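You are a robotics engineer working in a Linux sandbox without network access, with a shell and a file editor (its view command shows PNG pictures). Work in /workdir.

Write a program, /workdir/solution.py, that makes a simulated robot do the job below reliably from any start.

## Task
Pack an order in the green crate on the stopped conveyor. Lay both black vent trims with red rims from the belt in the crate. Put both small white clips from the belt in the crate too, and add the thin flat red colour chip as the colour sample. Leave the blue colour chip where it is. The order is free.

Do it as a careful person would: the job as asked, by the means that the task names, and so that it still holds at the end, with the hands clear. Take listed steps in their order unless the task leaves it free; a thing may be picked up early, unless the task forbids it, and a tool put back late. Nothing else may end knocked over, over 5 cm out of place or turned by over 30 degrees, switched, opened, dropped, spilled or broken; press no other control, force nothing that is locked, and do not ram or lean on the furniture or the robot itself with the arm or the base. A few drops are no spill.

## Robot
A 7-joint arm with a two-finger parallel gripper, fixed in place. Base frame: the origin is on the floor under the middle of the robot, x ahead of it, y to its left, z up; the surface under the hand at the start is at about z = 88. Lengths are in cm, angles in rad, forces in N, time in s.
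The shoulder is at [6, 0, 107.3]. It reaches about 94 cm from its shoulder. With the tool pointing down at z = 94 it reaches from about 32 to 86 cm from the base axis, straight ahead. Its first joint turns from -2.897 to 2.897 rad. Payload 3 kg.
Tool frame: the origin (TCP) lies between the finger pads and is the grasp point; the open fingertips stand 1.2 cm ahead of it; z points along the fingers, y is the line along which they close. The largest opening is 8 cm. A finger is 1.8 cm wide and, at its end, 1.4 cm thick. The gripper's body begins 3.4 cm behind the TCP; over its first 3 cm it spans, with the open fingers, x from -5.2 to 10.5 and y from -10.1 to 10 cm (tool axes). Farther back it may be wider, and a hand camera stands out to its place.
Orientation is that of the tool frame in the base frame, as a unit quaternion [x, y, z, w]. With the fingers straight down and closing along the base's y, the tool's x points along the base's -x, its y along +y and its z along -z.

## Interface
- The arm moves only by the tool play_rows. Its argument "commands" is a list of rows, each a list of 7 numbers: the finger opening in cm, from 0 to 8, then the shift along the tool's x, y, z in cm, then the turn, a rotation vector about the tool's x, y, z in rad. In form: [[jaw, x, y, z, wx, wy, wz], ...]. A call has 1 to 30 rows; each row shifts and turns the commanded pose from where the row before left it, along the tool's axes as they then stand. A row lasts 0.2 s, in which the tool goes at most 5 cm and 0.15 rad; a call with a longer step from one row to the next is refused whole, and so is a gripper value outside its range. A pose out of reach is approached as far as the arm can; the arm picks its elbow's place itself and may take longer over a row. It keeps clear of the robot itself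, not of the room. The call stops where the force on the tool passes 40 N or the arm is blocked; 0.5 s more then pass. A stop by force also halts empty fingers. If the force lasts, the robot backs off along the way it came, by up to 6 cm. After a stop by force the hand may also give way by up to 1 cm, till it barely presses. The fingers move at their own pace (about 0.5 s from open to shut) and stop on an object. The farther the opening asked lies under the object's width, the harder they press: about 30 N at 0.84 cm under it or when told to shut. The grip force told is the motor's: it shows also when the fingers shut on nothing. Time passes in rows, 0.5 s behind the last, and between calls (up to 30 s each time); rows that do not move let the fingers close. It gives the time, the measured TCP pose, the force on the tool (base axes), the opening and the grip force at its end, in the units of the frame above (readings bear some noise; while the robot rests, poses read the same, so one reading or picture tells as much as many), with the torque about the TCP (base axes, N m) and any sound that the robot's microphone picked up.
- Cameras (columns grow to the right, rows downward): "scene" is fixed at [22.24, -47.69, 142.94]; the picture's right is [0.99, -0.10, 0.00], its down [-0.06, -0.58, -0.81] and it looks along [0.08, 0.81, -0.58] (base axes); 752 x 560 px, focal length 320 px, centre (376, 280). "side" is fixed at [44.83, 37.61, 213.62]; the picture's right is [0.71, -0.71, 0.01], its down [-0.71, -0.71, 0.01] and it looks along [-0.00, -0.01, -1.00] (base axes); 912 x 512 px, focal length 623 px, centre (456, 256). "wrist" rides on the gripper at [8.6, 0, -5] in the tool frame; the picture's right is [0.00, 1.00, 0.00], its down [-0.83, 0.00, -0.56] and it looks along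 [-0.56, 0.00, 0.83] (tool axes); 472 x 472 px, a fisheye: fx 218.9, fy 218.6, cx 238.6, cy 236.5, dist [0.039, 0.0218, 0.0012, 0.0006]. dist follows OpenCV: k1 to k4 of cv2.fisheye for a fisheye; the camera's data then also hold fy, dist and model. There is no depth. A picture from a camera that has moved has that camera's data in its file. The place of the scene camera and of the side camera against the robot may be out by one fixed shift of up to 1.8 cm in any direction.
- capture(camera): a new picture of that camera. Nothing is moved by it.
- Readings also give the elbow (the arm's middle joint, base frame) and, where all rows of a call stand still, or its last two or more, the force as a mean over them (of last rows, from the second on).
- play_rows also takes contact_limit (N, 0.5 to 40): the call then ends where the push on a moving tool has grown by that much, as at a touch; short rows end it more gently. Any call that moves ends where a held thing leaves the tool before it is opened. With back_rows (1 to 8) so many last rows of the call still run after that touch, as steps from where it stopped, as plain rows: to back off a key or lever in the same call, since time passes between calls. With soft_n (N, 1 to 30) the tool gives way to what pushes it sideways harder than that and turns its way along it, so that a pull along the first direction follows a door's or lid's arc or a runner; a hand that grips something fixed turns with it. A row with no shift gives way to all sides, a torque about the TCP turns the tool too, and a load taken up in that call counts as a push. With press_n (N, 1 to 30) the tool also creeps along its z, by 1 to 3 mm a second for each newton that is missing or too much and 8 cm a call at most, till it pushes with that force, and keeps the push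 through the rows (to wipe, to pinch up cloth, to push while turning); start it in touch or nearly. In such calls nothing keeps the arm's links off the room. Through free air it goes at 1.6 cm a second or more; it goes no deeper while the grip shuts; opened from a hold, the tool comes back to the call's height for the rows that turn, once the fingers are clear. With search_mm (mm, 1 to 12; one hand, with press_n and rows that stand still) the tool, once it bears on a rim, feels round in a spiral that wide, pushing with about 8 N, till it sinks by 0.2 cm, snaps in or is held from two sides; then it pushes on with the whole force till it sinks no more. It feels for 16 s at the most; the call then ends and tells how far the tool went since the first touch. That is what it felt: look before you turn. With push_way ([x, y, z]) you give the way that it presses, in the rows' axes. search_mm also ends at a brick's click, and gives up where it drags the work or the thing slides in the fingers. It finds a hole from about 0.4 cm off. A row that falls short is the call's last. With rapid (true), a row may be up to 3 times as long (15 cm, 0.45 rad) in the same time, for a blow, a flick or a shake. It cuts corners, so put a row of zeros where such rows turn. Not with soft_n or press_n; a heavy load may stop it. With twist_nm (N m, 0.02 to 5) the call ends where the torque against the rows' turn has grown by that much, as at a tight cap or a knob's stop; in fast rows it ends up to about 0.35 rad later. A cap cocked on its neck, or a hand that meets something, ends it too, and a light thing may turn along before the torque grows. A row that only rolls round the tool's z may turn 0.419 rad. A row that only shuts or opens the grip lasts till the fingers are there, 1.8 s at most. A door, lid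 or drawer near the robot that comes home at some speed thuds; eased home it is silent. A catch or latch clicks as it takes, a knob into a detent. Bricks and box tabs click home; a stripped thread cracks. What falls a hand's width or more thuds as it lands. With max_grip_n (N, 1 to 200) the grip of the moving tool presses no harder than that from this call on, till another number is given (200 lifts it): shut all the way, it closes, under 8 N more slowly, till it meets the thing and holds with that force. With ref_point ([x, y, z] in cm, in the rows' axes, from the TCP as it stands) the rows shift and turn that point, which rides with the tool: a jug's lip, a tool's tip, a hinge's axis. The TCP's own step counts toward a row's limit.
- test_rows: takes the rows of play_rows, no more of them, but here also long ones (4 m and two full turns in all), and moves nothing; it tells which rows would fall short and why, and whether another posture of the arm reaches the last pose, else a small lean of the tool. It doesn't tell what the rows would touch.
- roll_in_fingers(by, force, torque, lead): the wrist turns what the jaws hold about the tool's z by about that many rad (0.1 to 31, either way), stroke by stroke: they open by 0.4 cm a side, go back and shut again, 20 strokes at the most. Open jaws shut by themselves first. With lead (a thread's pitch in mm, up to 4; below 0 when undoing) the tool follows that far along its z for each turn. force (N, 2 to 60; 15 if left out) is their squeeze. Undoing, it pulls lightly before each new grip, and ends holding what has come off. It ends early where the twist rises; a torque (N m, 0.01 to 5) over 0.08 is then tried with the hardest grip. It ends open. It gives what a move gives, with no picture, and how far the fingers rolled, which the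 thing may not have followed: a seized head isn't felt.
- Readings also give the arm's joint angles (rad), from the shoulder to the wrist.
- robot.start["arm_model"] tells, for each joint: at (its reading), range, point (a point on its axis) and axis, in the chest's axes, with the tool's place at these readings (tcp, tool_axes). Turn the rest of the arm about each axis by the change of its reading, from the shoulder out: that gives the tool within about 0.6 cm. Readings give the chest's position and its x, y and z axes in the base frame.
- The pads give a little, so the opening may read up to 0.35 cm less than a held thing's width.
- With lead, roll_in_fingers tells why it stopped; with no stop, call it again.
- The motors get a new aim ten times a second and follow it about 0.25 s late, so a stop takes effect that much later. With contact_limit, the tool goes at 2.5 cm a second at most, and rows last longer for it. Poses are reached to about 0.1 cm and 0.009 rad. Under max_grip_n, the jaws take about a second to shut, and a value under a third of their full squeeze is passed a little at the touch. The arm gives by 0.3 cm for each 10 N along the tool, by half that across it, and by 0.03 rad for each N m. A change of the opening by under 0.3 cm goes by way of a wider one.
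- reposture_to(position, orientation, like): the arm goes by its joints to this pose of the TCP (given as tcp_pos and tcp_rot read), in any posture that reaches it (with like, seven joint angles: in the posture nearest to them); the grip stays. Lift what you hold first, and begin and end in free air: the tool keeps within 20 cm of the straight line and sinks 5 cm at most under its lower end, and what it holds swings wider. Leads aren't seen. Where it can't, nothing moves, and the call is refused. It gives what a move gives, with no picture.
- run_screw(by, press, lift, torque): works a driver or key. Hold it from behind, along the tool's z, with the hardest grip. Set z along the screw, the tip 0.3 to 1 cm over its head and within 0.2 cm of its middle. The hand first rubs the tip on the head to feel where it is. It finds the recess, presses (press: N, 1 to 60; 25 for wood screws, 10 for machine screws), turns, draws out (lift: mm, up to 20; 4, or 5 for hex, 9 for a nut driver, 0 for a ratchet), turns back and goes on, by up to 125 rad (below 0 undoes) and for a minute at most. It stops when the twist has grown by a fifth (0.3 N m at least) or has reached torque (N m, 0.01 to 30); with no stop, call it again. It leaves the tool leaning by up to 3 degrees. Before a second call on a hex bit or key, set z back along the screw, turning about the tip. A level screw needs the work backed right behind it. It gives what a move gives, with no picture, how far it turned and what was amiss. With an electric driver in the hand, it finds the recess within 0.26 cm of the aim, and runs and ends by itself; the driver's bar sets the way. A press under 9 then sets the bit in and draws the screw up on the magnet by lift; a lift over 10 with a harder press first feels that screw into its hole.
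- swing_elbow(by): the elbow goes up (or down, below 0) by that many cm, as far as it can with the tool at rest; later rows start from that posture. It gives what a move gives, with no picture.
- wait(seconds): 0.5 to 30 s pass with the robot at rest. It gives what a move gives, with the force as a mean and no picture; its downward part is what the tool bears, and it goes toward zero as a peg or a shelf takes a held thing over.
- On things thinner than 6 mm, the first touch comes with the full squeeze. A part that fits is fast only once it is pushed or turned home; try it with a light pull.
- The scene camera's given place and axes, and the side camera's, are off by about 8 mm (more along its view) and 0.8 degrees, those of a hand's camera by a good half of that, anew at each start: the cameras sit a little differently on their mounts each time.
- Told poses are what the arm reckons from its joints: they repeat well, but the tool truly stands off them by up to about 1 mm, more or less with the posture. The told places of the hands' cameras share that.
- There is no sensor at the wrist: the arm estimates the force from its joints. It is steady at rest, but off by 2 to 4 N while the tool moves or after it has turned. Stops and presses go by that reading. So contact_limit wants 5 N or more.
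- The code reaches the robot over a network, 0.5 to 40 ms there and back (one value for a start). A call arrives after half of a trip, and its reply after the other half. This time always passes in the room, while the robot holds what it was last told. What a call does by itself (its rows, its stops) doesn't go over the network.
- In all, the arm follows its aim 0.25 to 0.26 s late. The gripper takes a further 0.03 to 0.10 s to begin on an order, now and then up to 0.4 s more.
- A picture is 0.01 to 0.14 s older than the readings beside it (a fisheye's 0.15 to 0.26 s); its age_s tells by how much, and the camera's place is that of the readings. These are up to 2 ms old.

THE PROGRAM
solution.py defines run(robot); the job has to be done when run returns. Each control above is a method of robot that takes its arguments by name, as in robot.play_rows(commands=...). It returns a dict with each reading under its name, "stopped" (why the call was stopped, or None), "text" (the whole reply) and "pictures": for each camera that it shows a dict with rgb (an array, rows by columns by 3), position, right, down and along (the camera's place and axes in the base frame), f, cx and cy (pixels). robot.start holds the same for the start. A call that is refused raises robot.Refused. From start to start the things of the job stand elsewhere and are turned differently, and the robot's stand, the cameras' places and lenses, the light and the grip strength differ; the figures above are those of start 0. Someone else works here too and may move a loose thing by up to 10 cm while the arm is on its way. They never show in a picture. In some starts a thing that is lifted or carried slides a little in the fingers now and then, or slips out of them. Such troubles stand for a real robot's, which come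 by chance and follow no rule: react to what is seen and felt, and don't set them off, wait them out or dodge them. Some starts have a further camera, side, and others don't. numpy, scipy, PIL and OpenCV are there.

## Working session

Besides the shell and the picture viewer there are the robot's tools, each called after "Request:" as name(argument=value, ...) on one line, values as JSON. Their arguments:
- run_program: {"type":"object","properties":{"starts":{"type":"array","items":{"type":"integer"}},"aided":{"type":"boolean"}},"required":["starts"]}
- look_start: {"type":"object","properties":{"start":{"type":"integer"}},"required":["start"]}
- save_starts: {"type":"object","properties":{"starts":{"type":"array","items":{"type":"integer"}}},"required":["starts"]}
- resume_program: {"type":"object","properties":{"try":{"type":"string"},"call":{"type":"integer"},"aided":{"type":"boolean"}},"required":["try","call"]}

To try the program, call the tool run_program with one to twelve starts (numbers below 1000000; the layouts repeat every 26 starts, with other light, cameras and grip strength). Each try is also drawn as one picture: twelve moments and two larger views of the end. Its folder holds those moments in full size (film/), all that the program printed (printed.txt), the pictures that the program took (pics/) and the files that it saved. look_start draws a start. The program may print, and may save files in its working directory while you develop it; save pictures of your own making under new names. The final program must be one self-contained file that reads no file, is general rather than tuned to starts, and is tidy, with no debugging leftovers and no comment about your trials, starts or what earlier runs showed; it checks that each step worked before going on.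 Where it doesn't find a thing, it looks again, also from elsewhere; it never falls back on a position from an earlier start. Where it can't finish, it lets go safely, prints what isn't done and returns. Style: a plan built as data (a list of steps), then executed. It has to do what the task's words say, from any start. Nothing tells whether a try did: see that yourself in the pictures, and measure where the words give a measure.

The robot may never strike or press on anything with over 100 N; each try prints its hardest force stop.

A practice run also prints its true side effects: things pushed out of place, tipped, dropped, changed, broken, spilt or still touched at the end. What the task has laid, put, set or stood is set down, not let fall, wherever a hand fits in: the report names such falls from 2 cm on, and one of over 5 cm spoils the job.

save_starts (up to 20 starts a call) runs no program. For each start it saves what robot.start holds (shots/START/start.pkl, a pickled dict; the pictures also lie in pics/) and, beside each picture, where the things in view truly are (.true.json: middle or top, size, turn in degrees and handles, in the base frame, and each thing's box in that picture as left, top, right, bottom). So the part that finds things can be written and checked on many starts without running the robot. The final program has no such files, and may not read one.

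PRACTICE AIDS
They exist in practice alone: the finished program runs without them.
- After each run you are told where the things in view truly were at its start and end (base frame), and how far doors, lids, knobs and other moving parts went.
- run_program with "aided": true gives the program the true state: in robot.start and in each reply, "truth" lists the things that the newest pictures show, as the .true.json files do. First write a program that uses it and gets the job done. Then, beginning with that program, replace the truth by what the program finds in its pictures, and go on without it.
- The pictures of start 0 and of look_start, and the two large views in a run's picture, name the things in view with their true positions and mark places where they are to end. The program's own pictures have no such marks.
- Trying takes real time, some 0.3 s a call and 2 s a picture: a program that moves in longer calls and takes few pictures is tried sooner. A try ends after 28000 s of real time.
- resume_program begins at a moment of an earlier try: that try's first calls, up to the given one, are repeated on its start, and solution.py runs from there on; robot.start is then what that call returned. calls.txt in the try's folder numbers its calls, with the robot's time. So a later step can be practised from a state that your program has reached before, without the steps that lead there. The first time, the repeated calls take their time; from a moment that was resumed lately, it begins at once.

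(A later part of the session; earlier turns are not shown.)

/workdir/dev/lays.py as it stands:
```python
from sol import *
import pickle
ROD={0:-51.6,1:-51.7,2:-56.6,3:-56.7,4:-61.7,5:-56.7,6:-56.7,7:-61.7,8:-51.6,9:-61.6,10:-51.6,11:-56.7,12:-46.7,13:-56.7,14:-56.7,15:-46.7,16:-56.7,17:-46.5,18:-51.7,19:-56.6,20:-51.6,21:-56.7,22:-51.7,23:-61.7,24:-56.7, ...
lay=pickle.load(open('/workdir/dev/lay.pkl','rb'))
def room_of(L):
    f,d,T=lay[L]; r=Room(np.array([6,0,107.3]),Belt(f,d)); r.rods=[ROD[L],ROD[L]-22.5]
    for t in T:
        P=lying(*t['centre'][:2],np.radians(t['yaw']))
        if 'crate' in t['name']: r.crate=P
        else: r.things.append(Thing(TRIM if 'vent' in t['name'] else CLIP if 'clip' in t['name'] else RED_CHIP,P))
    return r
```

```bash
cd /workdir/dev; cat p4_room.py p5_plan.py
```

```text
# ---------------------------------------------------------------- the things to pack
@dataclass(eq=False)
class Kind:
    name: str
    outline: np.ndarray     # convex, counter-clockwise
    height: float
    find: callable          # (view, belt, z) -> poses
    same: float             # sightings nearer together than this are of one thing
    symmetry: float         # a turn by this much leaves it as it is; 0 for a round thing
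    grips: list             # (x, y, height, yaw of the tool's x, drawback), in the thing's frame
    by_touch: bool          # whether the fingertips touch down at the grip's height
    leans: tuple            # of the tool, to take it
    wide: float             # finger opening to take it
    loose: float            # and to let it go
    held: tuple             # least and greatest opening at which it is well held


def both_ways(x, y, height, yaw, drawback=0.0):
    return [(x, y, height, yaw, drawback), (x, y, height, yaw + np.pi, drawback)]


# A trim is pinched by its rim. It hangs level only if the fingertips are right down on its plate.
TRIM = Kind("vent trim", TRIM_OUTLINE, 2.0, find_trims, same=11, symmetry=2 * np.pi,
            grips=both_ways(1.5, -10.42, 1.82, 0.07) + both_ways(0.7, 10.2, 1.82, -0.055)
            + both_ways(-5.27, 0.6, 2.42, 1.63, 1.2),
            by_touch=True, leans=(0,), wide=2.7, loose=2.6, held=(1.0, 1.6))
CLIP = Kind("white clip", 1.15 * CLIP_RADIUS * heading(np.arange(8) * np.pi / 4), 2.3, find_clips, same=2, symmetry=0,
            grips=[(0, 0, 1.6, yaw, 0) for yaw in np.arange(18) * np.pi / 9],
            by_touch=False, leans=(0, 0.2, -0.2, 0.4), wide=5.0, loose=2.8, held=(0.4, 2.7))
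RED_CHIP = Kind("red chip", CHIP_HALF * [(1, 1), (-1, 1), (-1, -1), (1, -1)], 0.3, partial(find_chips, RED),
                same=5, symmetry=np.pi,
                grips=[grip for y in (0, 1.5, -1.5, 2.6, -2.6)
                       for grip in both_ways(0, y, FINGERTIP, np.pi / 2, 0.1 * abs(y))],
                by_touch=True, leans=(0, 0.12, -0.12, 0.24, -0.24, 0.4), wide=7.4, loose=6.4, held=(4.9, 5.9))
BLUE_CHIP = replace(RED_CHIP, name="blue chip", find=partial(find_chips, BLUE))
KINDS = (TRIM, RED_CHIP, BLUE_CHIP, CLIP)


@dataclass(eq=False)
class Thing:
    kind: Kind
    pose: np.ndarray

    @property
    def place(self):
        return self.pose[:2, 3]

    @property
    def top(self):
        return self.pose[2, 3] + self.kind.height

    def corners(self):
        return carried(self.pose, at_height(self.kind.outline, 0))

    def outside(self, xy):
        """How far the points are outside the thing's outline; below 0 within it."""
        corners = self.corners()[:, :2]
        normals = unit((np.roll(corners, -1, 0) - corners) @ turn2(np.pi / 2))
        return (np.asarray(xy)[..., :2] @ normals.T - np.sum(corners * normals, 1)).max(-1)

    def balls(self):
        edge = along_line(np.vstack([self.kind.outline, self.kind.outline[:1]]), 2.0)
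        points = carried(self.pose, at_height(np.vstack([edge, self.kind.outline]), 0))
        return np.column_stack([points, np.zeros(len(points))])


# ---------------------------------------------------------------- the hand and the arm
# A stance is (x, y, z, yaw, lean): the tool's place, the heading of its x (the camera's side),
# and by how much the fingers swing from straight down toward that side. The yaw is not wrapped.
UPPER_ARM, FOREARM, WRIST_BACK, WRIST_SIDE = 32.66, 39.28, 20.7, 8.8
ROLL_MIDDLE, ROLL_HALF = -0.785, 2.86


def fill(low, high, radius):
    """Balls (x, y, z, radius) that fill a box."""
    lines = [np.linspace(a + radius, b - radius, round((b - a) / radius / 1.8)) for a, b in zip(low, high)]
    return np.array([(*centre, radius) for centre in product(*lines)])


HAND = np.vstack([fill((-5.2, -10.2, -8.6), (3.0, 10.2, -3.4), 1.35),           # gripper's body
                  fill((3.0, -2.6, -8.6), (10.7, 2.6, -3.4), 1.35),             # camera
                  [(0, y, -12.5, 3.1) for y in (-3, -6)],                       # handle on the last link
                  [(0, 0, z, 4.5) for z in np.arange(-27, -10, 2.0)]])          # last links


def fingers(opening):
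    return np.array([(x, side * (opening / 2 + 0.7), z, 0.7)
                     for x in (-0.2, 0.2) for side in (-1, 1) for z in (0.5, -1.0, -2.5)])


def tool_pose(stance):
    stance = np.asarray(stance, float)
    ahead, down = at_height(heading(stance[..., 3]), 0), np.array([0, 0, -1.0])
    c, s = np.cos(stance[..., 4:]), np.sin(stance[..., 4:])
    x, z = c * ahead - s * down, c * down + s * ahead
    return rigid(stance[..., :3], np.stack([x, np.cross(z, x), z], -1))


def raised(stance, z):
    stance = np.array(stance, float)
    stance[..., 2] = z
    return stance


def shifted(stances, xy):
    return stances + np.append(xy, [0, 0, 0])


def backed(stance, z):
    """The stance drawn back along the fingers to that height."""
    return shifted(raised(stance, z), (stance[2] - z) * np.tan(stance[4]) * heading(stance[3]))


def between(waypoints, step=1.5):
    """Stances all along a path."""
    legs = [np.linspace(a, b, 2 + int(np.linalg.norm((b - a) * [1, 1, 1, 20, 20]) / step))
            for a, b in zip(waypoints, waypoints[1:])]
    return np.vstack(legs)


def prism_distance(beside, above):
    """Distance to an upright prism, from those to its outline and its top."""
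    return np.hypot(np.maximum(beside, 0), np.maximum(above, 0)) + np.minimum(np.maximum(beside, above), 0)


@dataclass
class Room:
    """What is known of the robot's surroundings."""
    shoulder: np.ndarray
    belt: Belt = None
    crate: np.ndarray = None
    rods: list = field(default_factory=list)        # their places along the belt
    things: list = field(default_factory=list)      # on the belt
    packed: list = field(default_factory=list)      # in the crate
    snags: list = field(default_factory=list)       # stances at which something went wrong

    def with_crate(self, crate):
        """The room after the crate has gone to that pose with all that is in it."""
        motion = crate @ np.linalg.inv(self.crate)
        return replace(self, crate=crate, packed=[Thing(t.kind, motion @ t.pose) for t in self.packed])

    def without(self, thing):
        return replace(self, things=[t for t in self.things if t is not thing])

    def on_belt(self, kind):
        return [thing for thing in self.things if thing.kind is kind]

    def in_crate(self, kind):
        return [thing for thing in self.packed if thing.kind is kind]

    def in_crate_frame(self, xy):
        return (np.asarray(xy)[..., :2] - self.crate[:2, 3]) @ self.crate[:2, :2]

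    def outside_crate(self, xy):
        return box_distance(self.in_crate_frame(xy), CRATE_HALF - 2) - 2

    def is_credible(self, thing, view):
        """Whether a sighting is of a thing on the belt, and not of a glint on a trim or a rod."""
        if self.outside_crate(thing.place) < 0:
            return False
        if thing.kind is not CLIP:
            return True
        sight = np.linspace(thing.pose[:3, 3], view.place, 30)
        return (all(other.outside(thing.place) > 0 for other in self.on_belt(TRIM)) and
                replace(self, crate=None).distance(sight, np.inf).min() > 1.5)

    def azimuth(self, xy):
        away = np.asarray(xy)[..., :2] - self.shoulder[:2]
        return np.arctan2(away[..., 1], away[..., 0])

    def unwound(self, stances):
        """The stances with their yaws on the turn that the last joint can reach."""
        stances = np.array(stances, float)
        middle = self.azimuth(stances) + np.pi - ROLL_MIDDLE
        stances[..., 3] = middle + wrap(stances[..., 3] - middle)
        return stances

    def posture(self, stances):
        """The wrist's and the elbow's places with the elbow up, and the reach to spare (in cm)."""
        poses, up = tool_pose(stances), np.array([0, 0, 1.0])
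        behind, aim = poses[..., :3, 3] - WRIST_BACK * poses[..., :3, 2], self.shoulder + 35 * up
        for _ in range(3):
            side = square_to(aim - behind, poses[..., :3, 2])
            wrist = behind + WRIST_SIDE * side
            span, way = np.linalg.norm(wrist - self.shoulder, axis=-1, keepdims=True), unit(wrist - self.shoulder)
            out = np.clip((UPPER_ARM ** 2 - FOREARM ** 2 + span ** 2) / (2 * span), -UPPER_ARM, UPPER_ARM)
            elbow = self.shoulder + out * way + np.sqrt(UPPER_ARM ** 2 - out ** 2) * square_to(up, way)
            aim = elbow + 8 * up
        rough = self.azimuth(stances) + np.pi - stances[..., 3]
        x, y = (np.sum(side * poses[..., :3, axis], -1) for axis in (0, 1))
        roll = rough + wrap(np.arctan2(-y, x) - rough)
        spare = [1.5 * (UPPER_ARM + FOREARM - span[..., 0]), 0.5 * (span[..., 0] - 18.5),
                 7 * (ROLL_HALF - np.abs(roll - ROLL_MIDDLE))]
        return wrist, elbow, np.min(spare, 0)

    def distance(self, points, level):
        """From points to the crate's walls, the rods, and the things that stand higher than level."""
        z, result = points[..., 2], np.full(points.shape[:-1], 50.0)
        across, along = np.moveaxis(self.belt.local(points), -1, 0)
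        for rod in self.rods:
            bar = np.hypot(np.maximum(np.maximum(across - ROD_TO, ROD_FROM - across), 0), z - ROD_Z)
            post = np.hypot(across - ROD_FROM, np.maximum(z - POST_TOP, 0))
            result = np.minimum(result, np.hypot(bar, along - rod) - ROD_RADIUS - 0.3)
            result = np.minimum(result, np.hypot(post, along - rod) - np.where(z > ROD_Z - 4, 3.0, ROD_RADIUS))
        low = z < BELT_Z + CRATE_HEIGHT + 12
        if self.crate is not None:
            inner = -box_distance(self.in_crate_frame(points[low]), CRATE_INNER - 1.5) + 1.5
            beside = np.maximum(self.outside_crate(points[low]), inner + 0.04 * (z[low] - BELT_Z))
            result[low] = np.minimum(result[low], prism_distance(beside, z[low] - BELT_Z - CRATE_HEIGHT))
        for thing in self.things + self.packed:
            if thing.top > level + 0.1:
                low = z < thing.top + 6
                gap = prism_distance(thing.outside(points[low]), z[low] - thing.top)
                result[low] = np.minimum(result[low], gap + 0.6)
        return result

    def margin(self, stances, opening, load=None, level=BELT_Z):
        """For each stance, the least room that is left: round the arm and its load, and in its reach.

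        load is a thing posed in the tool's frame; level is the height of what lies under the hand.
        """
        stances = np.asarray(stances, float)
        wrist, elbow, spare = self.posture(stances)
        balls = np.vstack([HAND, fingers(opening)] + ([load.balls()] if load else []))
        points = carried(tool_pose(stances), balls[:, :3])
        forearm = wrist[..., None, :] + (elbow - wrist)[..., None, :] * np.linspace(0, 1, 8)[:, None]
        return np.min([spare, (self.distance(points, level) - balls[:, 3]).min(-1),
                       (points[..., :len(HAND), 2] - HAND[:, 3]).min(-1) - level,
                       self.distance(forearm, level).min(-1) - 7], 0)


# ---------------------------------------------------------------- planning
CARRY_Z = BELT_Z + CRATE_HEIGHT + 6.0       # a load passes over the crate's rim and under the rods
UNDER_Z = BELT_Z + CRATE_HEIGHT - 1.5       # the gripper's body is over the rim and under the rods
HIGH_Z = POST_TOP + 6.5                     # the hand passes over everything
LEAST, FAIR, AMPLE = 0.3, 1.0, 1.5          # margins


@dataclass
class Approach:
    """A way down from the carrying height, with its margin, and that less its drawbacks."""
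    path: list = ()
    margin: float = -np.inf
    merit: float = -np.inf


def best_approach(room, stances, drawbacks, opening, load=None, level=BELT_Z, wanted=AMPLE):
    """Of these stances the best, with a way to it: straight down, or down and sideways under a rod."""
    stances, best = room.unwound(stances), Approach()
    for snag in room.snags:
        drawbacks = drawbacks + 0.4 * (np.linalg.norm((stances - snag) * [1, 1, 0, 3, 3], axis=1) < 1.5)
    margins = room.margin(stances, opening, load, level)
    if load:
        margins = np.minimum(margins, room.margin(raised(stances, UNDER_Z - 1), opening, load, level))
    bounds = np.minimum(margins, wanted) - drawbacks
    for i in np.argsort(-bounds)[:80]:
        for offset in (0, 1.5, 3, 4.5) if load else (0,):
            if bounds[i] - 0.05 * offset < best.merit + 0.02:
                break
            aside = shifted(stances[i], offset * heading(room.belt.facing + np.pi / 2))
            bend = [raised(aside, UNDER_Z), raised(stances[i], UNDER_Z)] if offset else []
            path = [backed(aside, CARRY_Z), *bend, stances[i]]
            margin = room.margin(between(path), opening, load, level).min()
            merit = min(margin, wanted) - drawbacks[i] - 0.05 * offset
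            best = Approach(path, margin, merit) if merit > best.merit else best
    return best


def best_of(approaches):
    return max(approaches, key=lambda approach: approach.merit, default=Approach())


def grip_stance(thing, grip, lean):
    x, y, height, yaw, _ = grip
    dip = FINGERTIP * (np.cos(lean) - 1) + 0.9 * abs(np.sin(lean))
    return np.array([*carried(thing.pose, [(x, y, height + dip)])[0], yaw_of(thing.pose) + yaw, lean])


def in_hand(thing, stance):
    return Thing(thing.kind, np.linalg.inv(tool_pose(stance)) @ thing.pose)


def plan_grasp(room, thing, sequels=None):
    """The best way to take a thing; sequels tells for each grip how well the thing can then be laid down."""
    kind = thing.kind
    extras = [AMPLE - max(sequel.merit, -10) for sequel in sequels] if sequels else np.zeros(len(kind.grips))
    stances = [grip_stance(thing, grip, lean) for grip in kind.grips for lean in kind.leans]
    drawbacks = [grip[4] + extra + 2 * abs(lean) for grip, extra in zip(kind.grips, extras) for lean in kind.leans]
    return best_approach(room.without(thing), stances, np.array(drawbacks), kind.wide)


def upright_stances(places, yaws, load):
    """Stances at all these places and yaws with the load's underside at z = 0, and its middles and corners."""
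    stances = np.array([(*xy, 0, yaw, 0) for xy, yaw in product(places, yaws)])
    stances[:, 2] = -(tool_pose(stances[0]) @ load.pose)[2, 3]
    poses = tool_pose(stances)
    return stances, (poses @ load.pose)[:, :2, 3], carried(poses, load.corners())


def plan_packing(room, load):
    """The best way to lay a load in the crate: on its floor, or else on the trims that lie there."""
    large, step = load.kind is TRIM, 0.6
    spots = np.array(list(product(*[np.arange(-count, count + 1) * step for count in (CRATE_INNER - 5) // step])))
    lengthwise = round(2 * yaw_of(load.pose) / np.pi + 1) / 2
    turns = np.add.outer([lengthwise, lengthwise + 1], [-0.02, 0, 0.02]).ravel() if large else np.arange(4) / 2
    stances, middles, corners = upright_stances(carried(room.crate, at_height(spots, 0))[:, :2],
                                                yaw_of(room.crate) + np.pi * turns, load)
    ends = carried(tool_pose(stances), [(-5, -10, 0), (-5, 10, 0), (10, 0, 0)])
    inside = (np.abs(room.in_crate_frame(np.hstack([corners, ends]))) < CRATE_INNER).all((1, 2))
    off_middle = np.abs(room.in_crate_frame(middles)[:, 1])
    trims, choices = room.in_crate(TRIM), []
    if not (large and trims):
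        choices.append((BELT_Z + CRATE_FLOOR, inside, 0.05 * off_middle if large else 0.2 / (1 + off_middle)))
    if trims:
        drawbacks = 0.04 * np.linalg.norm(middles - trims[-1].place, axis=1) + (0 if large else 0.5)
        choices.append((trims[-1].top, inside & (trims[-1].outside(middles) < -4.5), drawbacks))
    return best_of(best_approach(room, (stances + [0, 0, level, 0, 0])[fit], drawbacks[fit], load.kind.loose, load,
                                 level, AMPLE if large else FAIR) for level, fit, drawbacks in choices if fit.any())


def trim_packings(room):
    """For each grip on a trim, the best way to lay the trim in the crate."""
    trim = Thing(TRIM, lying(0, 0, 0))
    return [plan_packing(room, in_hand(trim, grip_stance(trim, grip, 0))) for grip in TRIM.grips]


def plan_parking(room, load, near):
    """The best way to lay a load on a free part of the belt, near that place."""
    alongs = room.belt.local([thing.place for thing in room.things] + [room.crate[:2, 3], near])[:, 1]
    places = room.belt.world(np.arange(-18, 19, 3.0)[:, None], np.arange(alongs.min(), alongs.max() + 6, 2.0))
    yaws = room.belt.facing + np.arange(4) * np.pi / 2
    stances, middles, corners = upright_stances(places.reshape(-1, 2), yaws, load)
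    fit = room.belt.holds(corners, 1).all(1) & (room.outside_crate(corners).min(1) > 3)
    to_load = np.linalg.inv(tool_pose(stances) @ load.pose)
    for thing in room.things:
        fit &= Thing(load.kind, np.eye(4)).outside(carried(to_load, thing.balls()[:, :3])).min(1) > 1
        fit &= thing.outside(middles) > 0
    if not fit.any():
        return Approach()
    drawbacks = 0.02 * np.linalg.norm(middles - near, axis=1)
    return best_approach(room, (stances + [0, 0, BELT_Z, 0, 0])[fit], drawbacks[fit], load.kind.loose, load)


def plan_route(room, start, goal, opening, load=None):
    """Waypoints from one stance to another: the first of a list of ever wider ways that is clear."""
    need = min(2.3, *room.margin([start, goal], opening, load)) - 0.3
    middle = np.mean([start, goal], 0)
    alongs = room.belt.local([start, goal])[:, 1]
    detours = [[]] + [[np.array([*room.belt.world(across, along), 0, yaw, 0]) for yaw in yaws]
                      for along in (alongs.mean(), alongs.min() + 12, alongs.min() + 25) for across in (0, -10, 10)
                      for yaws in ([middle[3]], [goal[3]], [start[3]], [start[3], goal[3]])]
    routes = [[start, goal]]
    for z in [z for z in (CARRY_Z, CARRY_Z + 2, ROD_Z + 5, HIGH_Z) if z > min(start[2], goal[2]) - 1]:
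        routes += [[start, *raised([*first, *detour, *last], z), goal] for detour in detours
                   for first, last in (([start], [goal]), ([], [goal]), ([start], []))]
    best = Approach()
    for route in routes:
        margin = room.margin(between(route, 2.5), opening, load).min()
        best = best_of([best, Approach(route, margin - need, margin)])
        if margin > need:
            break
    return best


def vantage(room, target, z):
    """A stance at that height from which the hand's camera sees a place on the belt well."""
    back = np.arange(-12, 70, 2.0)
    lean = -np.clip(np.arctan2(back, z + 5 - BELT_Z), 0, 0.45)
    places = target - back[:, None] * heading(room.azimuth(target))
    stances = np.column_stack([at_height(places, z), np.full(len(back), room.azimuth(target) + np.pi), lean])
    merits = np.minimum(room.margin(stances, 8), 4) - 0.02 * np.abs(back + 2)
    return stances[merits.argmax()]


@dataclass
class Haul:
    """Sliding the crate like a drawer, by one wall: that wall's outward direction, and how far."""
    outward: float
    length: float

    def result(self, room):
        return room.with_crate(rigid(at_height(self.length * heading(self.outward), 0), np.eye(3)) @ room.crate)

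    def would_hit(self, room, thing):
        now, then = (state.outside_crate(thing.balls()).min() for state in (room, self.result(room)))
        return then < min(now - 0.5, 1.5)

    def would_shut_in(self, room, thing):
        return plan_grasp(self.result(room), thing).merit < min(plan_grasp(room, thing).merit - 0.1, 0.7)

    def blockers(self, room):
        """The things on the belt that the crate would come too near, for itself or for the hand."""
        return [thing for thing in room.things
                if self.would_hit(room, thing) or (thing.kind is not BLUE_CHIP and self.would_shut_in(room, thing))]

    def approach(self, room):
        """The open fingers' way down beside the wall (within it to pull, outside it to push), and along."""
        way, options = heading(self.outward), []
        wall = room.crate[:2, 3] + (np.abs(way @ room.crate[:2, :2]) @ CRATE_HALF) * way
        gap, slack = (-3.2, 1.0) if self.length > 0 else (2.1, -1.2)
        for lean in (0, -0.15, -0.3, -0.45, -0.55):
            z = BELT_Z + CRATE_HEIGHT - 1.1 - 2.2 * lean        # a leaning hand's camera must clear the rim
            hook = room.unwound([*(wall + gap * way), z, self.outward, lean])
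            path = [backed(hook, CARRY_Z), hook, shifted(hook, (self.length + slack) * way)]
            margin = replace(room, crate=None).margin(between(path), 8).min()
            options.append(Approach(path, margin, min(margin, AMPLE) + lean))
        return best_of(options)


def trims_merit(room):
    """How well the worst placed trim on the belt can be taken and laid in the crate."""
    sequels = trim_packings(room)
    return min([plan_grasp(room, trim, sequels).merit for trim in room.on_belt(TRIM)] + [best_of(sequels).merit])


def plan_haul(room):
    """How to draw the crate out from under the rods so that the trims can be laid in; None if there is no need."""
    best, merit = None, trims_merit(room)
    if merit > FAIR:
        return None
    along = room.belt.local(room.crate[:2, 3])[1]
    lack = max([rod + 10 - along for rod in room.rods if rod < along + 15] + [5])
    for outward in yaw_of(room.crate) + np.arange(4) * np.pi / 2:
        gain = np.sin(outward - room.belt.facing)
        for share in (1, 0.85, 0.7, 0.55) if gain > 0.6 else ():
            haul = Haul(outward, share * lack / gain)
            after, blockers = haul.result(room), haul.blockers(room)
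            drawback = 1 - share + 0.3 * len(blockers)
            allowed = room.belt.holds(after.crate[:2, 3], 8) and all(t.kind is not BLUE_CHIP for t in blockers)
            if allowed and AMPLE - drawback > merit:
                after.things = [thing for thing in after.things if thing not in blockers]
                hauled = min(trims_merit(after), haul.approach(room).margin + 0.5) - drawback
                best, merit = (haul, hauled) if hauled > merit else (best, merit)
    return best
```

```bash
cd /workdir/dev; cat p6_arm.py p7_job.py; cat dbg.py
```

```text
# ---------------------------------------------------------------- moving
class Trouble(Exception):
    """Something did not work out; the step that met it may be tried anew."""


# Manners of moving: the longest shift and turn of a row, and the push at which the move ends.
FREE = dict(step=4.5, turn=0.13)
LADEN = dict(step=2.6, turn=0.08)
SLOW = dict(step=1.2, turn=0.04)
WARY = dict(step=0.5, turn=0.03, contact_limit=9)
FEELING = dict(step=0.14, turn=0.01, contact_limit=5.5)
HAULING = dict(step=0.5, turn=0.03, contact_limit=28)
EMPTY = 0.15        # shut fingers that are nearer together than this hold nothing


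class Arm:
    def __init__(self, robot):
        self.robot, self.opening = robot, 8.0
        self.shoulder = np.add(robot.start["chest position"], robot.start["arm_model"]["point"][1])
        self._note(robot.start)

    def _note(self, reply):
        self.pose = rigid(reply["tcp_pos"], Rotation.from_quat(reply["tcp_rot"]).as_matrix())
        self.gap, self.elbow = reply["finger_gap"], np.array(reply["elbow"])
        away, (x, y, z) = self.pose[:3, 3] - self.shoulder, self.pose[:3, :3].T
        rough = np.arctan2(away[1], away[0]) + np.pi - reply["joint angles"][6]
        yaw = rough + wrap(np.arctan2(y[0], -y[1]) - rough)
        self.stance = np.array([*self.pose[:3, 3], yaw, np.arctan2(x[2], -z[2])])
        return reply["stopped"]

    def _play(self, rows, **options):
        try:
            return self._note(self.robot.play_rows(commands=np.asarray(rows, float).tolist(), **options))
        except self.robot.Refused as refusal:
            raise Trouble(f"a move was refused ({refusal})") from refusal

    def move(self, goal, step, turn, **options):
        """Goes straight to a stance, gently at both ends; gives the reason if it was stopped."""
        start, span = self.stance, goal - self.stance
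        steps = max(np.linalg.norm(span[:3]) / step, np.abs(span[3:]).sum() / turn)
        ramp = 2 if step > 1 and steps > 0.5 else 0
        calls = int(steps / 27) + 1
        for call in range(calls):
            count = int(steps / calls) + 1 + ramp
            pace = np.minimum(np.minimum(np.arange(1, count + 1), np.arange(count, 0, -1)), ramp + 1)
            shares = (call + np.cumsum(pace) / pace.sum()) / calls
            poses = np.concatenate([[self.pose], tool_pose(start + shares[:, None] * span)])
            deltas = np.linalg.inv(poses[:-1]) @ poses[1:]
            rows = np.column_stack([np.full(count, self.opening), deltas[:, :3, 3],
                                    Rotation.from_matrix(deltas[:, :3, :3]).as_rotvec()])
            stop = self._play(rows, **options)
            if stop:
                return stop
        return None

    def error(self, goal):
        """How far the hand is from a stance, with its turn counted at 10 cm from the tool's axis."""
        return np.linalg.norm((goal - self.stance) * [1, 1, 1, 10, 10])

    def reach(self, goal, manner, within=1.0):
        """Goes to a stance and makes sure that it got there."""
        for _ in range(3):
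            if self.error(goal) < 0.1:
                return
            stop = self.move(goal, **manner)
            if stop and self.error(goal) > within:
                raise Trouble(f"the arm was stopped ({stop.split(';')[0]})")
            if self.error(goal) < within:
                return
        if self.error(goal) > within + 0.3:
            raise Trouble("the arm fell short of its goal")

    def feel_down(self, lowest, expected):
        """Sinks until it touches, and tells whether it did. A touch over the expected height is tried twice."""
        goal = raised(self.stance, lowest)
        touched = self.move(goal, **FEELING)
        if touched and self.stance[2] > expected:
            touched = self.move(goal, **FEELING)
        return bool(touched)

    def grip(self, opening):
        """Sets the fingers; a limit above their strength makes them shut slowly, yet with all their force."""
        self.opening = opening
        for _ in range(3):
            if not self._play([[opening, 0, 0, 0, 0, 0, 0]] * 2, max_grip_n=100):
                return

    def raise_elbow(self, height):
        if self.elbow[2] < height - 1.0:
            with suppress(self.robot.Refused):
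                self._note(self.robot.swing_elbow(by=float(height - self.elbow[2])))

    def picture(self):
        return self.robot.capture(camera="wrist")["pictures"]["wrist"]


# ---------------------------------------------------------------- the job
def in_plain_view(thing, view):
    """Whether the view would have to show the thing, if it were still there."""
    corners = thing.corners()
    around = corners + 1.5 * unit(corners - thing.pose[:3, 3])
    near = np.linalg.norm(thing.place - view.place[:2]) < 0.8 * (view.place[2] - BELT_Z)
    return near and view.sample(view.rgb, around[None])[1].all()


def follow_thing(stance, before, after):
    """The stance carried along with a thing that is seen anew, and how far that takes it."""
    symmetry = before.kind.symmetry
    turn = wrap(yaw_of(after.pose) - yaw_of(before.pose), symmetry) if symmetry else 0.0
    place = after.place + turn2(turn) @ (stance[:2] - before.place)
    moved = np.linalg.norm(place - stance[:2]) + 10 * abs(turn)
    return np.array([*place, stance[2], stance[3] + turn, stance[4]]), moved


def nearest(things, place):
    return min(things, key=lambda thing: np.linalg.norm(thing.place - place), default=None)


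class Packer:
    def __init__(self, robot):
        self.arm, self.start_pictures = Arm(robot), list(robot.start["pictures"].values())
        self.room = Room(self.arm.shoulder)
        self.mount = np.zeros(6)        # correction to the hand camera's told place
        self.views = []                 # those of the first survey
        self.load = None                # what the hand holds, posed in the tool's frame
        self.trail = []                 # the way back out to free air
        self.drawn = []                 # for each haul of the crate, its direction and where the crate stood

    # ------------------------------------------------------------ getting about
    def travel(self, goal):
        self.back_out()
        route = plan_route(self.room, self.arm.stance, goal, self.arm.gap, self.load)
        if route.merit < LEAST and route.margin < 0:
            raise Trouble("there is no clear way")
        for stance in route.path[1:]:
            self.arm.reach(stance, LADEN if self.load else FREE)
        if not self.load:
            self.arm.raise_elbow(self.room.posture(goal)[1][2])

    def follow(self, path, manner=WARY, within=0.3):
        """Goes in among the things, and remembers the way back."""
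        for stance in path:
            self.trail.append(self.arm.stance)
            self.arm.reach(stance, manner, within)

    def back_out(self):
        while self.trail:
            self.arm.reach(self.trail[-1], SLOW if self.load or len(self.trail) > 1 else LADEN)
            self.trail.pop()

    def open_to(self, opening):
        self.back_out()
        self.arm.grip(opening)

    # ------------------------------------------------------------ looking
    def look(self, stance=None):
        if stance is not None:
            self.travel(stance)
        return View(self.arm.picture(), self.mount)

    def look_at(self, place, attempt=0):
        """A view of a place from above; each further attempt is made from somewhere else."""
        return self.look(vantage(self.room, place + min(4 + 3 * attempt, 12 * attempt) * heading(2.4 * attempt), HIGH_Z))

    def look_along(self, alongs, across=0.0):
        if self.room.belt.local(self.arm.stance)[1] > np.mean(alongs):
            alongs = alongs[::-1]
        return [self.look_at(self.room.belt.world(across, along)) for along in alongs]

    def notice(self, views, kinds=KINDS):
        """Brings the list of the things on the belt up to date with these views."""
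        room = self.room
        for kind in kinds:
            sightings = [(view, Thing(kind, pose)) for view in views for pose in kind.find(view, room.belt, BELT_Z)]
            sightings.sort(key=lambda sighting: np.linalg.norm(sighting[0].place - sighting[1].pose[:3, 3]))
            unseen = [thing for thing in room.on_belt(kind) if not any(in_plain_view(thing, view) for view in views)]
            kept = []
            for thing in [thing for view, thing in sightings if room.is_credible(thing, view)] + unseen:
                if all(np.linalg.norm(thing.place - other.place) > kind.same for other in kept):
                    kept.append(thing)
            room.things = [thing for thing in room.things if thing.kind is not kind] + kept

    def notice_crate(self, views):
        """Brings the crate's pose up to date with these views, if they show it clearly."""
        crate, sides = fit_crate(views, self.room.belt, self.room.crate)
        if sides >= 3 and self.room.crate is None:
            self.room.crate = crate
        elif sides >= 3:
            yaw = yaw_of(self.room.crate)
            self.room = self.room.with_crate(lying(*crate[:2, 3], yaw + wrap(yaw_of(crate) - yaw, np.pi)))
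        return sides >= 3

    def look_at_crate(self, first=0):
        for attempt in range(first, first + 4):
            view = self.look_at(self.room.crate[:2, 3], attempt)
            if self.notice_crate([view]):
                return view
        raise Trouble("the crate is not clearly seen")

    def spot_in_crate(self, thing, view):
        """Whether the view shows a packed thing in the crate; if so, its pose is brought up to date."""
        seen = [Thing(thing.kind, pose) for pose in thing.kind.find(view, self.room.belt, thing.pose[2, 3])]
        match = nearest([other for other in seen if self.room.outside_crate(other.place) < -1], thing.place)
        if match is None or np.linalg.norm(match.place - thing.place) > thing.kind.same:
            return False
        thing.pose = match.pose
        return True

    def search(self, kind):
        """The things of a kind on the belt; if none is known, the belt is looked over, and again from elsewhere."""
        for attempt in range(2):
            if not self.room.on_belt(kind):
                self.notice(self.look_along(np.array([-45, -15, 15, 45]) + 14 * attempt, -8 * attempt))
        return self.room.on_belt(kind)

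    # ------------------------------------------------------------ handling
    def choose(self, kind):
        """The thing of a kind to take next: the nearest to the crate, unless it has given trouble."""
        room = self.room
        things = self.search(kind)
        if not things:
            raise Trouble(f"no {kind.name} is seen on the belt")
        return min(things, key=lambda thing: room.outside_crate(thing.place)
                   + 100 * (sum(thing.outside(snag) < 2 for snag in room.snags) // 2))

    def sight(self, thing, stance):
        """The thing as it is now seen from a stance, or None."""
        known = self.room.things
        self.notice([self.look(stance)])
        match = nearest([other for other in self.room.on_belt(thing.kind) if other not in known], thing.place)
        return match if match and np.linalg.norm(match.place - thing.place) < 12 else None

    def hover(self, thing, sequels):
        """Brings the hand over a thing and looks closely; gives the thing as seen, and the stance to take it."""
        for _ in range(4):
            grasp = plan_grasp(self.room, thing, sequels)
            if grasp.margin < LEAST:
                self.room.snags += [np.append(thing.place, [0, 0, 0])] * 2
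                self.notice([self.look_at(thing.place, 1)])
                raise Trouble(f"the {thing.kind.name} cannot be reached")
            seen = self.sight(thing, grasp.path[0]) or self.sight(thing, vantage(self.room, thing.place, CARRY_Z + 8))
            if seen is None:
                self.room = self.room.without(thing)
                raise Trouble(f"the {thing.kind.name} is no longer there")
            (end, moved), thing = follow_thing(grasp.path[-1], thing, seen), seen
            if moved < 1.0:
                self.travel(backed(end, CARRY_Z))
                return thing, end
        raise Trouble(f"the {thing.kind.name}'s place is not clear")

    def take(self, thing, sequels=None):
        """Picks a thing up and makes sure that it is well held."""
        kind, arm = thing.kind, self.arm
        self.open_to(kind.wide)
        thing, end = self.hover(thing, sequels)
        self.room.snags.append(end)
        self.follow([backed(end, end[2] + 3)], LADEN)
        arm.reach(backed(end, end[2] + 0.6) if kind.by_touch else end, WARY, 0.2)
        if kind.by_touch and not (arm.feel_down(end[2] - 0.4, end[2] + 0.15) and abs(arm.stance[2] - end[2]) < 0.2):
            raise Trouble(f"the fingertips did not come down right at the {kind.name}")
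        arm.grip(0.0)
        if not kind.held[0] < arm.gap < kind.held[1]:
            arm.grip(kind.wide)
            raise Trouble(f"the fingers missed the {kind.name}")
        self.room.snags.pop()
        self.load, self.room = in_hand(thing, arm.stance), self.room.without(thing)
        self.back_out()
        self.check_hold()
        if kind is TRIM and self.sag() > 3.2:
            self.room.things.append(self.set_down([end], leeway=9))
            raise Trouble(f"the {kind.name} hung askew")

    def check_hold(self):
        if not self.load.kind.held[0] < self.arm.gap < self.load.kind.held[1]:
            raise Trouble(f"the {self.load.kind.name} has slipped")

    def sag(self):
        """By how much the held trim is seen to hang lower than it would if it were level."""
        level = self.arm.pose @ self.load.pose
        pose, share = fit_trim(self.look(), level, leeway=(0.15, 1.0, 0.1))
        return level[2, 3] - Thing(TRIM, pose).corners()[:, 2].min() if share > 0.25 else np.inf

    def lay(self, approach, leeway=1.6):
        """Carries the load to its place and sets it down there."""
        if approach.margin < LEAST:
            raise Trouble(f"there is no room for the {self.load.kind.name}")
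        self.travel(approach.path[0])
        return self.set_down(approach.path[1:], leeway)

    def set_down(self, path, leeway):
        """Lowers the load till it rests, at most leeway above the path's end; lets go, and gives it as it lies."""
        *way, end = path
        kind, arm = self.load.kind, self.arm
        self.room.snags.append(end)
        self.follow([*way, raised(end, end[2] + leeway)])
        rests = arm.gap > EMPTY and arm.feel_down(end[2] - 5, end[2] + 0.6)
        if arm.gap < EMPTY:
            raise Trouble(f"the {kind.name} has slipped")
        if not rests or arm.stance[2] > end[2] + leeway - 0.2:
            raise Trouble(f"the {kind.name} did not come to rest where it should")
        self.room.snags.pop()
        pose = tool_pose(end) @ self.load.pose
        arm.grip(min(kind.loose, arm.gap + 1.3) if arm.gap < kind.loose else arm.gap + 0.5)
        self.load = None
        return Thing(kind, lying(*pose[:2, 3], yaw_of(pose), pose[2, 3]))

    def note_laid(self, thing):
        """Looks whether a thing that has left the hand at the crate is in it."""
        try:
            view = self.look_at_crate()
        finally:
            (self.room.packed if self.room.outside_crate(thing.place) < 0 else self.room.things).append(thing)
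        if thing in self.room.packed:
            self.spot_in_crate(thing, view)

    def note_loss(self):
        """Looks for a load that has slipped out of the fingers."""
        kind, pose, self.load = self.load.kind, self.arm.pose @ self.load.pose, None
        level = BELT_Z + CRATE_FLOOR + TRIM.height * len(self.room.in_crate(TRIM))
        lost = Thing(kind, lying(*pose[:2, 3], yaw_of(pose), level))
        self.open_to(kind.wide)
        known = len(self.room.on_belt(kind))
        self.notice([self.look_at(lost.place)])
        if len(self.room.on_belt(kind)) <= known and self.room.outside_crate(lost.place) < 0:
            self.note_laid(lost)

    def recover(self):
        """Gets out into free air with an empty hand; a load that is still held goes back on the belt."""
        self.back_out()
        if self.load and self.arm.gap < EMPTY:
            self.note_loss()
        elif self.load:
            place = (self.arm.pose @ self.load.pose)[:2, 3]
            self.room.things.append(self.lay(plan_parking(self.room, self.load, place), leeway=7))
            self.back_out()

    def slide_crate(self, haul):
        """Slides the crate with the open fingers, and looks where it has got to."""
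        approach = haul.approach(self.room)
        if approach.margin < LEAST:
            raise Trouble("the crate's wall cannot be reached")
        (above, hook, end), way = approach.path, heading(haul.outward)
        self.open_to(8.0)
        self.travel(above)
        self.follow([hook])
        self.arm.move(end, **HAULING)
        free = shifted(self.arm.stance, -0.8 * np.sign(haul.length) * way)
        self.trail = [backed(free, CARRY_Z), free]
        self.room = replace(haul, length=haul.length + (self.arm.stance - end)[:2] @ way).result(self.room)
        self.look_at_crate()

    # ------------------------------------------------------------ the steps of the plan
    def find_conveyor(self, attempt):
        self.arm.reach(raised(self.arm.stance, max(self.arm.stance[2], HIGH_Z)), FREE)
        views = [View(picture) for picture in self.start_pictures]
        if attempt:
            azimuth = (0, 0.8, -0.8)[attempt % 3]
            place = self.arm.shoulder[:2] + 48 * heading(azimuth)
            self.arm.reach(np.array([*place, HIGH_Z, azimuth + np.pi, 0]), FREE)
            views = [self.look()]
        self.room.belt, score = find_belt(views, np.radians(np.arange(-100, 100, 1.5)), 0.5)
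        if score < 0.15:
            raise Trouble("the conveyor is not seen")

    def interpret(self, kinds):
        """Takes the belt, the rods, the crate and these kinds of things from the views of the survey."""
        room = self.room
        room.belt = find_belt(self.views, room.belt.facing + np.radians(np.arange(-3, 3.1, 0.25)), 0.25)[0]
        room.rods = find_rods(self.views, room.belt)
        if not self.notice_crate(self.views):
            raise Trouble("the crate is not clearly seen")
        self.notice(self.views, kinds)

    def survey(self, attempt):
        self.views += self.look_along(np.array([-62, -36, -8, 22, 52]) + 7 * attempt, -4 * attempt)
        self.interpret((RED_CHIP, BLUE_CHIP))
        if not self.room.things:
            raise Trouble("no colour chip is seen")

    def calibrate(self, attempt):
        """Finds how the hand's camera sits, from a chip seen from several sides."""
        room, views = self.room, []
        chips = sorted(room.things, key=lambda chip: abs(np.linalg.norm(chip.place - room.shoulder[:2]) - 55))
        place = chips[attempt % len(chips)].place
        for turn, z in ((1.7, 106), (3.1, 110), (4.5, 105), (5.7, 108)):
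            yaw = room.azimuth(place) + turn
            stances = np.array([(*(place - back * heading(room.azimuth(place)) - 2 * heading(yaw)), z, yaw, 0)
                                for back in (0, 3, -3, 6, -6, 9, 12, 15)])
            clear = room.margin(stances, 8) > 3
            views += [self.look(stances[clear][0])] if clear.any() else []
        mount, misfit = fit_mount(self.views + views, room.belt)
        if misfit > 1.5:
            raise Trouble("the chip's sightings do not agree")
        self.mount = mount

    def take_stock(self, attempt):
        along = self.room.belt.local(self.room.crate[:2, 3])[1]
        self.views += self.look_along([along + 12 + 5 * attempt], -6) + [self.look_at(self.room.crate[:2, 3], attempt)]
        for view in self.views:
            view.remount(self.mount)
        self.interpret(KINDS)
        self.search(TRIM)

    def draw_crate_out(self, attempt):
        """Where a rod bars the way into the crate, draws the crate out from under it, clearing its way first."""
        haul = plan_haul(self.room)
        if haul is None:
            return
        for blocker in haul.blockers(self.room):
            self.take(nearest(self.room.on_belt(blocker.kind), blocker.place) or blocker)
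            parked = self.lay(plan_parking(haul.result(self.room), self.load, blocker.place))
            self.room.things.append(parked)
        self.notice([self.look_at(self.room.crate[:2, 3] + (haul.length + 20) * heading(haul.outward))])
        if any(haul.would_hit(self.room, thing) for thing in self.room.things):
            raise Trouble("the crate's way is not clear")
        home = self.room.crate[:2, 3]
        self.drawn.append((haul.outward, home))
        self.slide_crate(haul)
        if (self.room.crate[:2, 3] - home) @ heading(haul.outward) < haul.length - 2.5:
            raise Trouble("the crate did not come all the way")

    def pack(self, kind, count, attempt):
        """Lays things of a kind in the crate until that many are in it."""
        while len(self.room.in_crate(kind)) < count:
            if attempt > 1:
                self.look_at_crate(attempt)
            self.take(self.choose(kind), trim_packings(self.room) if kind is TRIM else None)
            self.note_laid(self.lay(plan_packing(self.room, self.load)))

    def check_order(self, attempt):
        """Looks into the crate for each thing of the order; one that is found on the belt instead is packed."""
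        unseen = [thing for thing in self.room.packed if thing not in self.room.in_crate(TRIM)[:-1]]
        indices = [self.room.packed.index(thing) for thing in unseen]
        for turn in range(4):
            if indices:
                view = self.look_at_crate(4 * attempt + turn)
                indices = [i for i in indices if not self.spot_in_crate(self.room.packed[i], view)]
        missing = [self.room.packed[i] for i in indices]
        for thing in missing:
            if self.search(thing.kind):
                self.room.packed.remove(thing)
        for kind, count in ORDER:
            self.pack(kind, count, 0)
        if missing:
            raise Trouble(f"the {missing[0].kind.name} is not seen in the crate")

    def push_crate_back(self, attempt):
        if self.drawn and attempt:
            self.look_at_crate(attempt)
        while self.drawn:
            outward, home = self.drawn[-1]
            outward += wrap(yaw_of(self.room.crate) - outward, np.pi / 2)
            length = (home - self.room.crate[:2, 3]) @ heading(outward)
            if length < -1.5:
                self.slide_crate(Haul(outward, length))
            if (home - self.room.crate[:2, 3]) @ heading(outward) < -1.5:
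                raise Trouble("the crate did not go all the way back")
            self.drawn.pop()

    def withdraw(self, attempt):
        if self.arm.stance[2] < HIGH_Z - 1:
            self.travel(vantage(self.room, self.arm.stance[:2], HIGH_Z))


@dataclass
class Step:
    what: str
    action: callable
    arguments: tuple = ()
    attempts: int = 3
    vital: bool = False     # the later steps cannot do without it


ORDER = ((TRIM, 2), (CLIP, 2), (RED_CHIP, 1))
PLAN = [
    Step("find the conveyor", Packer.find_conveyor, attempts=4, vital=True),
    Step("look over the belt", Packer.survey, vital=True),
    Step("calibrate the hand's camera", Packer.calibrate),
    Step("find the crate and the things", Packer.take_stock, vital=True),
    Step("draw the crate clear of the rods", Packer.draw_crate_out, attempts=8),
    Step("lay both vent trims in the crate", Packer.pack, ORDER[0], attempts=10),
    Step("put both clips in the crate", Packer.pack, ORDER[1], attempts=10),
    Step("add the red chip", Packer.pack, ORDER[2], attempts=8),
    Step("see the whole order in the crate", Packer.check_order),
    Step("push the crate back to its place", Packer.push_crate_back, attempts=4),
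    Step("take the hand clear", Packer.withdraw),
]


def perform(packer, step):
    for attempt in range(step.attempts):
        try:
            packer.recover()
            step.action(packer, *step.arguments, attempt)
            return True
        except Trouble as trouble:
            print(f"{step.what}: {trouble}")
    return False


def run(robot):
    packer, undone = Packer(robot), []
    for index, step in enumerate(PLAN):
        if not perform(packer, step):
            undone += PLAN[index:] if step.vital else [step]
            if step.vital:
                break
    print("Not done: " + "; ".join(step.what for step in undone) if undone else "The order is packed.")


# ======== development only ========
import pickle as _pickle, time as _time, traceback as _tb
np.set_printoptions(precision=2, suppress=True, linewidth=200)
_LOG = open("log.txt", "w"); _DATA = []; _T0 = _time.time(); _PK = []
def _log(*a): print(*a, file=_LOG, flush=True)
class _Spy:
    def __init__(s, r): s._r = r; s.start = r.start; s.Refused = r.Refused; s.last = r.start; s.n = 0
    def __getattr__(s, name):
        def call(**k):
            o = getattr(s._r, name)(**k); s.n += 1
            if name == "capture":
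                _DATA.append(dict(n=s.n, pic=o["pictures"][k["camera"]], truth=o.get("truth"), p=s.last["tcp_pos"], rot=s.last["tcp_rot"], step=_STEP[0], gap=s.last["finger_gap"]))
                _log(s.n, "capture", len(_DATA) - 1, [(t["name"].split()[-1], t["centre"], t["yaw"], t["tilt"]) for t in o.get("truth") or [] if "yaw" in t and "centre" in t])
            elif "tcp_pos" in o:
                s.last = o
                _log(s.n, name[:5], len(k.get("commands", [])), k.get("contact_limit", ""), "t%.0f" % o["time"], o["tcp_pos"], "F", o["wrist_force"], "gap", o["finger_gap"], o["grasp_force"], "q", np.round(o["joint angles"], 1), o["stopped"] or "", ("| " + o["text"][:400].replace("\n", " ")) if o["stopped"] and "contact" not in o["stopped"] else "", o.get("sound", ""))
            return o
        return call
_STEP = [""]
def _wrap(name):
    f = getattr(Packer, name)
    def g(self, *a, **k):
        if not _PK: _PK.append(self)
        _log(">>", name, "cpu%.0f" % _time.process_time(), *[x.kind.name + str(x.place) if isinstance(x, Thing) else ("m%.2f %s" % (x.margin, x.path[-1] if len(x.path) else "")) if isinstance(x, Approach) else x.name if isinstance(x, Kind) else x for x in a if not callable(x) and not isinstance(x, (list, View, tuple, set))])
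        if name not in ("notice", "notice_crate"): _STEP[0] = name
        try: r = f(self, *a, **k)
        except Trouble as t:
            if not getattr(t, "told", 0): _log("!! trouble", name, t)
            t.told = 1; raise
        R = self.room
        if name in ("notice",): _log("   things", [(t.kind.name[:5], *np.round(t.place, 2).tolist(), round(float(np.degrees(yaw_of(t.pose))), 1)) for t in R.things])
        if name in ("notice_crate",): _log("   crate", R.crate[:2, 3], "%.1f" % np.degrees(yaw_of(R.crate)))
        if name in ("sag", "spot_in_crate"): _log("   ->", np.round(np.array(r, float), 2))
        if name in ("take_stock", "survey"): _log("   belt", R.belt, "rods", np.array(R.rods), "mount", self.mount)
        return r
    setattr(Packer, name, g)
    for st in PLAN:
        if st.action is f: st.action = g
for _n in [n for n in vars(Packer) if n[0] != "_" and n not in ("travel", "follow", "back_out", "look", "look_at", "look_along", "open_to", "check_hold", "choose", "search", "interpret", "recover", "hover", "note_laid")]: _wrap(_n)
_run = run
def run(robot):
    try: _run(_Spy(robot))
    except Exception:
        _log(_tb.format_exc()); print(_tb.format_exc()[-250:])
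    finally:
        pk = _PK[0]
        _pickle.dump(dict(views=_DATA, mount=pk.mount, belt=(pk.room.belt.facing, pk.room.belt.distance)), open("data.pkl", "wb"))
        print("real %.0f cpu %.0f" % (_time.time() - _T0, _time.process_time()))
```

```bash
cd /workdir; ls; ls runs | tail -20; ls runs/015*; cat dev/ld.py dev/ed.py dev/show.sh; cat dev/t_plan.py; nproc; free -g
```

```text
dev
pics
runs
shots
solution.py
start0
007_start75
008_start55
009_start79
010_start79
011_start104
011_start108
011_start110
011_start112
011_start119
011_start124
012_start124
013_start124
014_start107
014_start110
014_start112
014_start121
014_start123
014_start79
015_start112
015_start79
runs/015_start112:
calls.txt
data.pkl
film
film.png
log.txt
pics
printed.txt
solution.py

runs/015_start79:
calls.txt
data.pkl
film
film.png
log.txt
pics
printed.txt
solution.py
from sol import *
import pickle
def load(run):
    d=pickle.load(open(f'/workdir/runs/{run}/data.pkl','rb'))
    belt=Belt(*d['belt'])
    for v in d['views']: v['view']=View(v['pic'],d['mount'])
    return d['views'],belt
def tr(v,name): return [t for t in v['truth'] if name in t['name'] and 'yaw' in t]
def sheet(imgs,path,cols=4,scale=1):
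    imgs=[np.asarray(i).astype(np.uint8) for i in imgs]
    while len(imgs)%cols: imgs.append(imgs[0]*0)
    s=np.vstack([np.hstack(imgs[i:i+cols]) for i in range(0,len(imgs),cols)])
    cv2.imwrite(path,cv2.resize(s,None,fx=scale,fy=scale,interpolation=cv2.INTER_AREA)[...,::-1])
def sub(f,*pairs):
    s=open(f).read()
    for a,b in pairs:
        assert s.count(a)==1,(f,a,s.count(a))
        s=s.replace(a,b)
    open(f,'w').write(s)
def cut(f,a,b,new):
    s=open(f).read(); i=s.index(a); j=s.index(b,i) if b else len(s)
    open(f,'w').write(s[:i]+new+s[j:])
#!/bin/bash
# show.sh rundir from to [width]: lines between call numbers
grep -v '^       \[' /workdir/runs/$1/log.txt | grep -v '^>> notice' | grep -v '^>> sight' | grep -v '^[0-9]* capture' | sed -e "s/np.float64//g; s/'//g; s/, /,/g; s/play_ //; s/stopped in row \([0-9]*\): the force on the tool changed.*/TOUCH\1/; s/stopped in row \([0-9]*\): the force on the tool passed.*/FORCE\1/; s/cpu[0-9]* //" | { [ -n "$Q" ] && cat || sed 's/ q \[[^]]*\]//'; } | awk -v a=${2:-0} -v b=${3:-999} '/^[0-9]+ /{n=$1} n>=a&&n<=b' | cut -c1-${4:-170}
from lays import *
import time,sys
np.set_printoptions(precision=1,suppress=True,linewidth=200)
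from multiprocessing import Pool
def one(L):
    room=room_of(L); t0=time.time(); h=plan_haul(room); txt=f'L{L} d={room.belt.local(room.crate[:2,3])[1]-room.rods[0]:.0f} '
    if h:
        for b in h.blockers(room):
            g=plan_grasp(room,b); load=in_hand(b,g.path[-1]); room=room.without(b); p=plan_parking(h.result(room),load,b.place)
            if not p.path: txt+='PARK NONE '; continue
            n=Thing(b.kind,tool_pose(p.path[-1])@load.pose); room.things.append(n); txt+=f'PARK {b.kind.name[:4]} m{p.margin:.1f} {room.belt.local(n.place)-room.belt.local(b.place)} '
        a=h.approach(room); room=h.result(room); b=Haul(h.outward,-h.length).approach(room)
        txt+=f'haul {h.length:.1f} m{a.margin:.1f} L{a.path[0][4]} back m{b.margin:.1f} L{b.path[0][4]}'
    txt+=f' ({time.time()-t0:.0f}s)'
    for kind in (TRIM,TRIM,CLIP,CLIP,RED_CHIP):
        th=min(room.on_belt(kind),key=lambda t:room.outside_crate(t.place))
        g=plan_grasp(room,th,trim_packings(room) if kind is TRIM else None); room=room.without(th); load=in_hand(th,g.path[-1]*[1,1,1,1,1])
        p=plan_packing(room,load)
        if not p.path: txt+=' NONE'; continue
        r=plan_route(room,g.path[0],p.path[0],2,load); r=r.path if r.margin>0 else None
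        room.packed.append(Thing(kind,tool_pose(p.path[-1])@load.pose))
        txt+=f' |{min(g.margin,2):.1f}{"L%.2f"%g.path[0][4] if g.path[0][4] else ""}{"LONG" if g.path[-1][2]>90.3 else ""} {p.margin:.1f}{"D" if len(p.path)>2 else ""}{"^" if room.packed[-1].pose[2,3]>89 and kind is not TRIM else ""}'+(f' r{len(r) if r else "X"}' if not r or len(r)>2 else '')+(f'z{max(x[2] for x in r):.0f}' if r and max(x[2] for x in r)>105 else '')
    return txt
with Pool(2) as P:
    for t in P.imap(one,[int(a) for a in sys.argv[1:]] or range(26)): print(t,flush=True)
2
               total        used        free      shared  buff/cache   available
Mem:               3           0           3           0           0           3
Swap:              0           0           0
```

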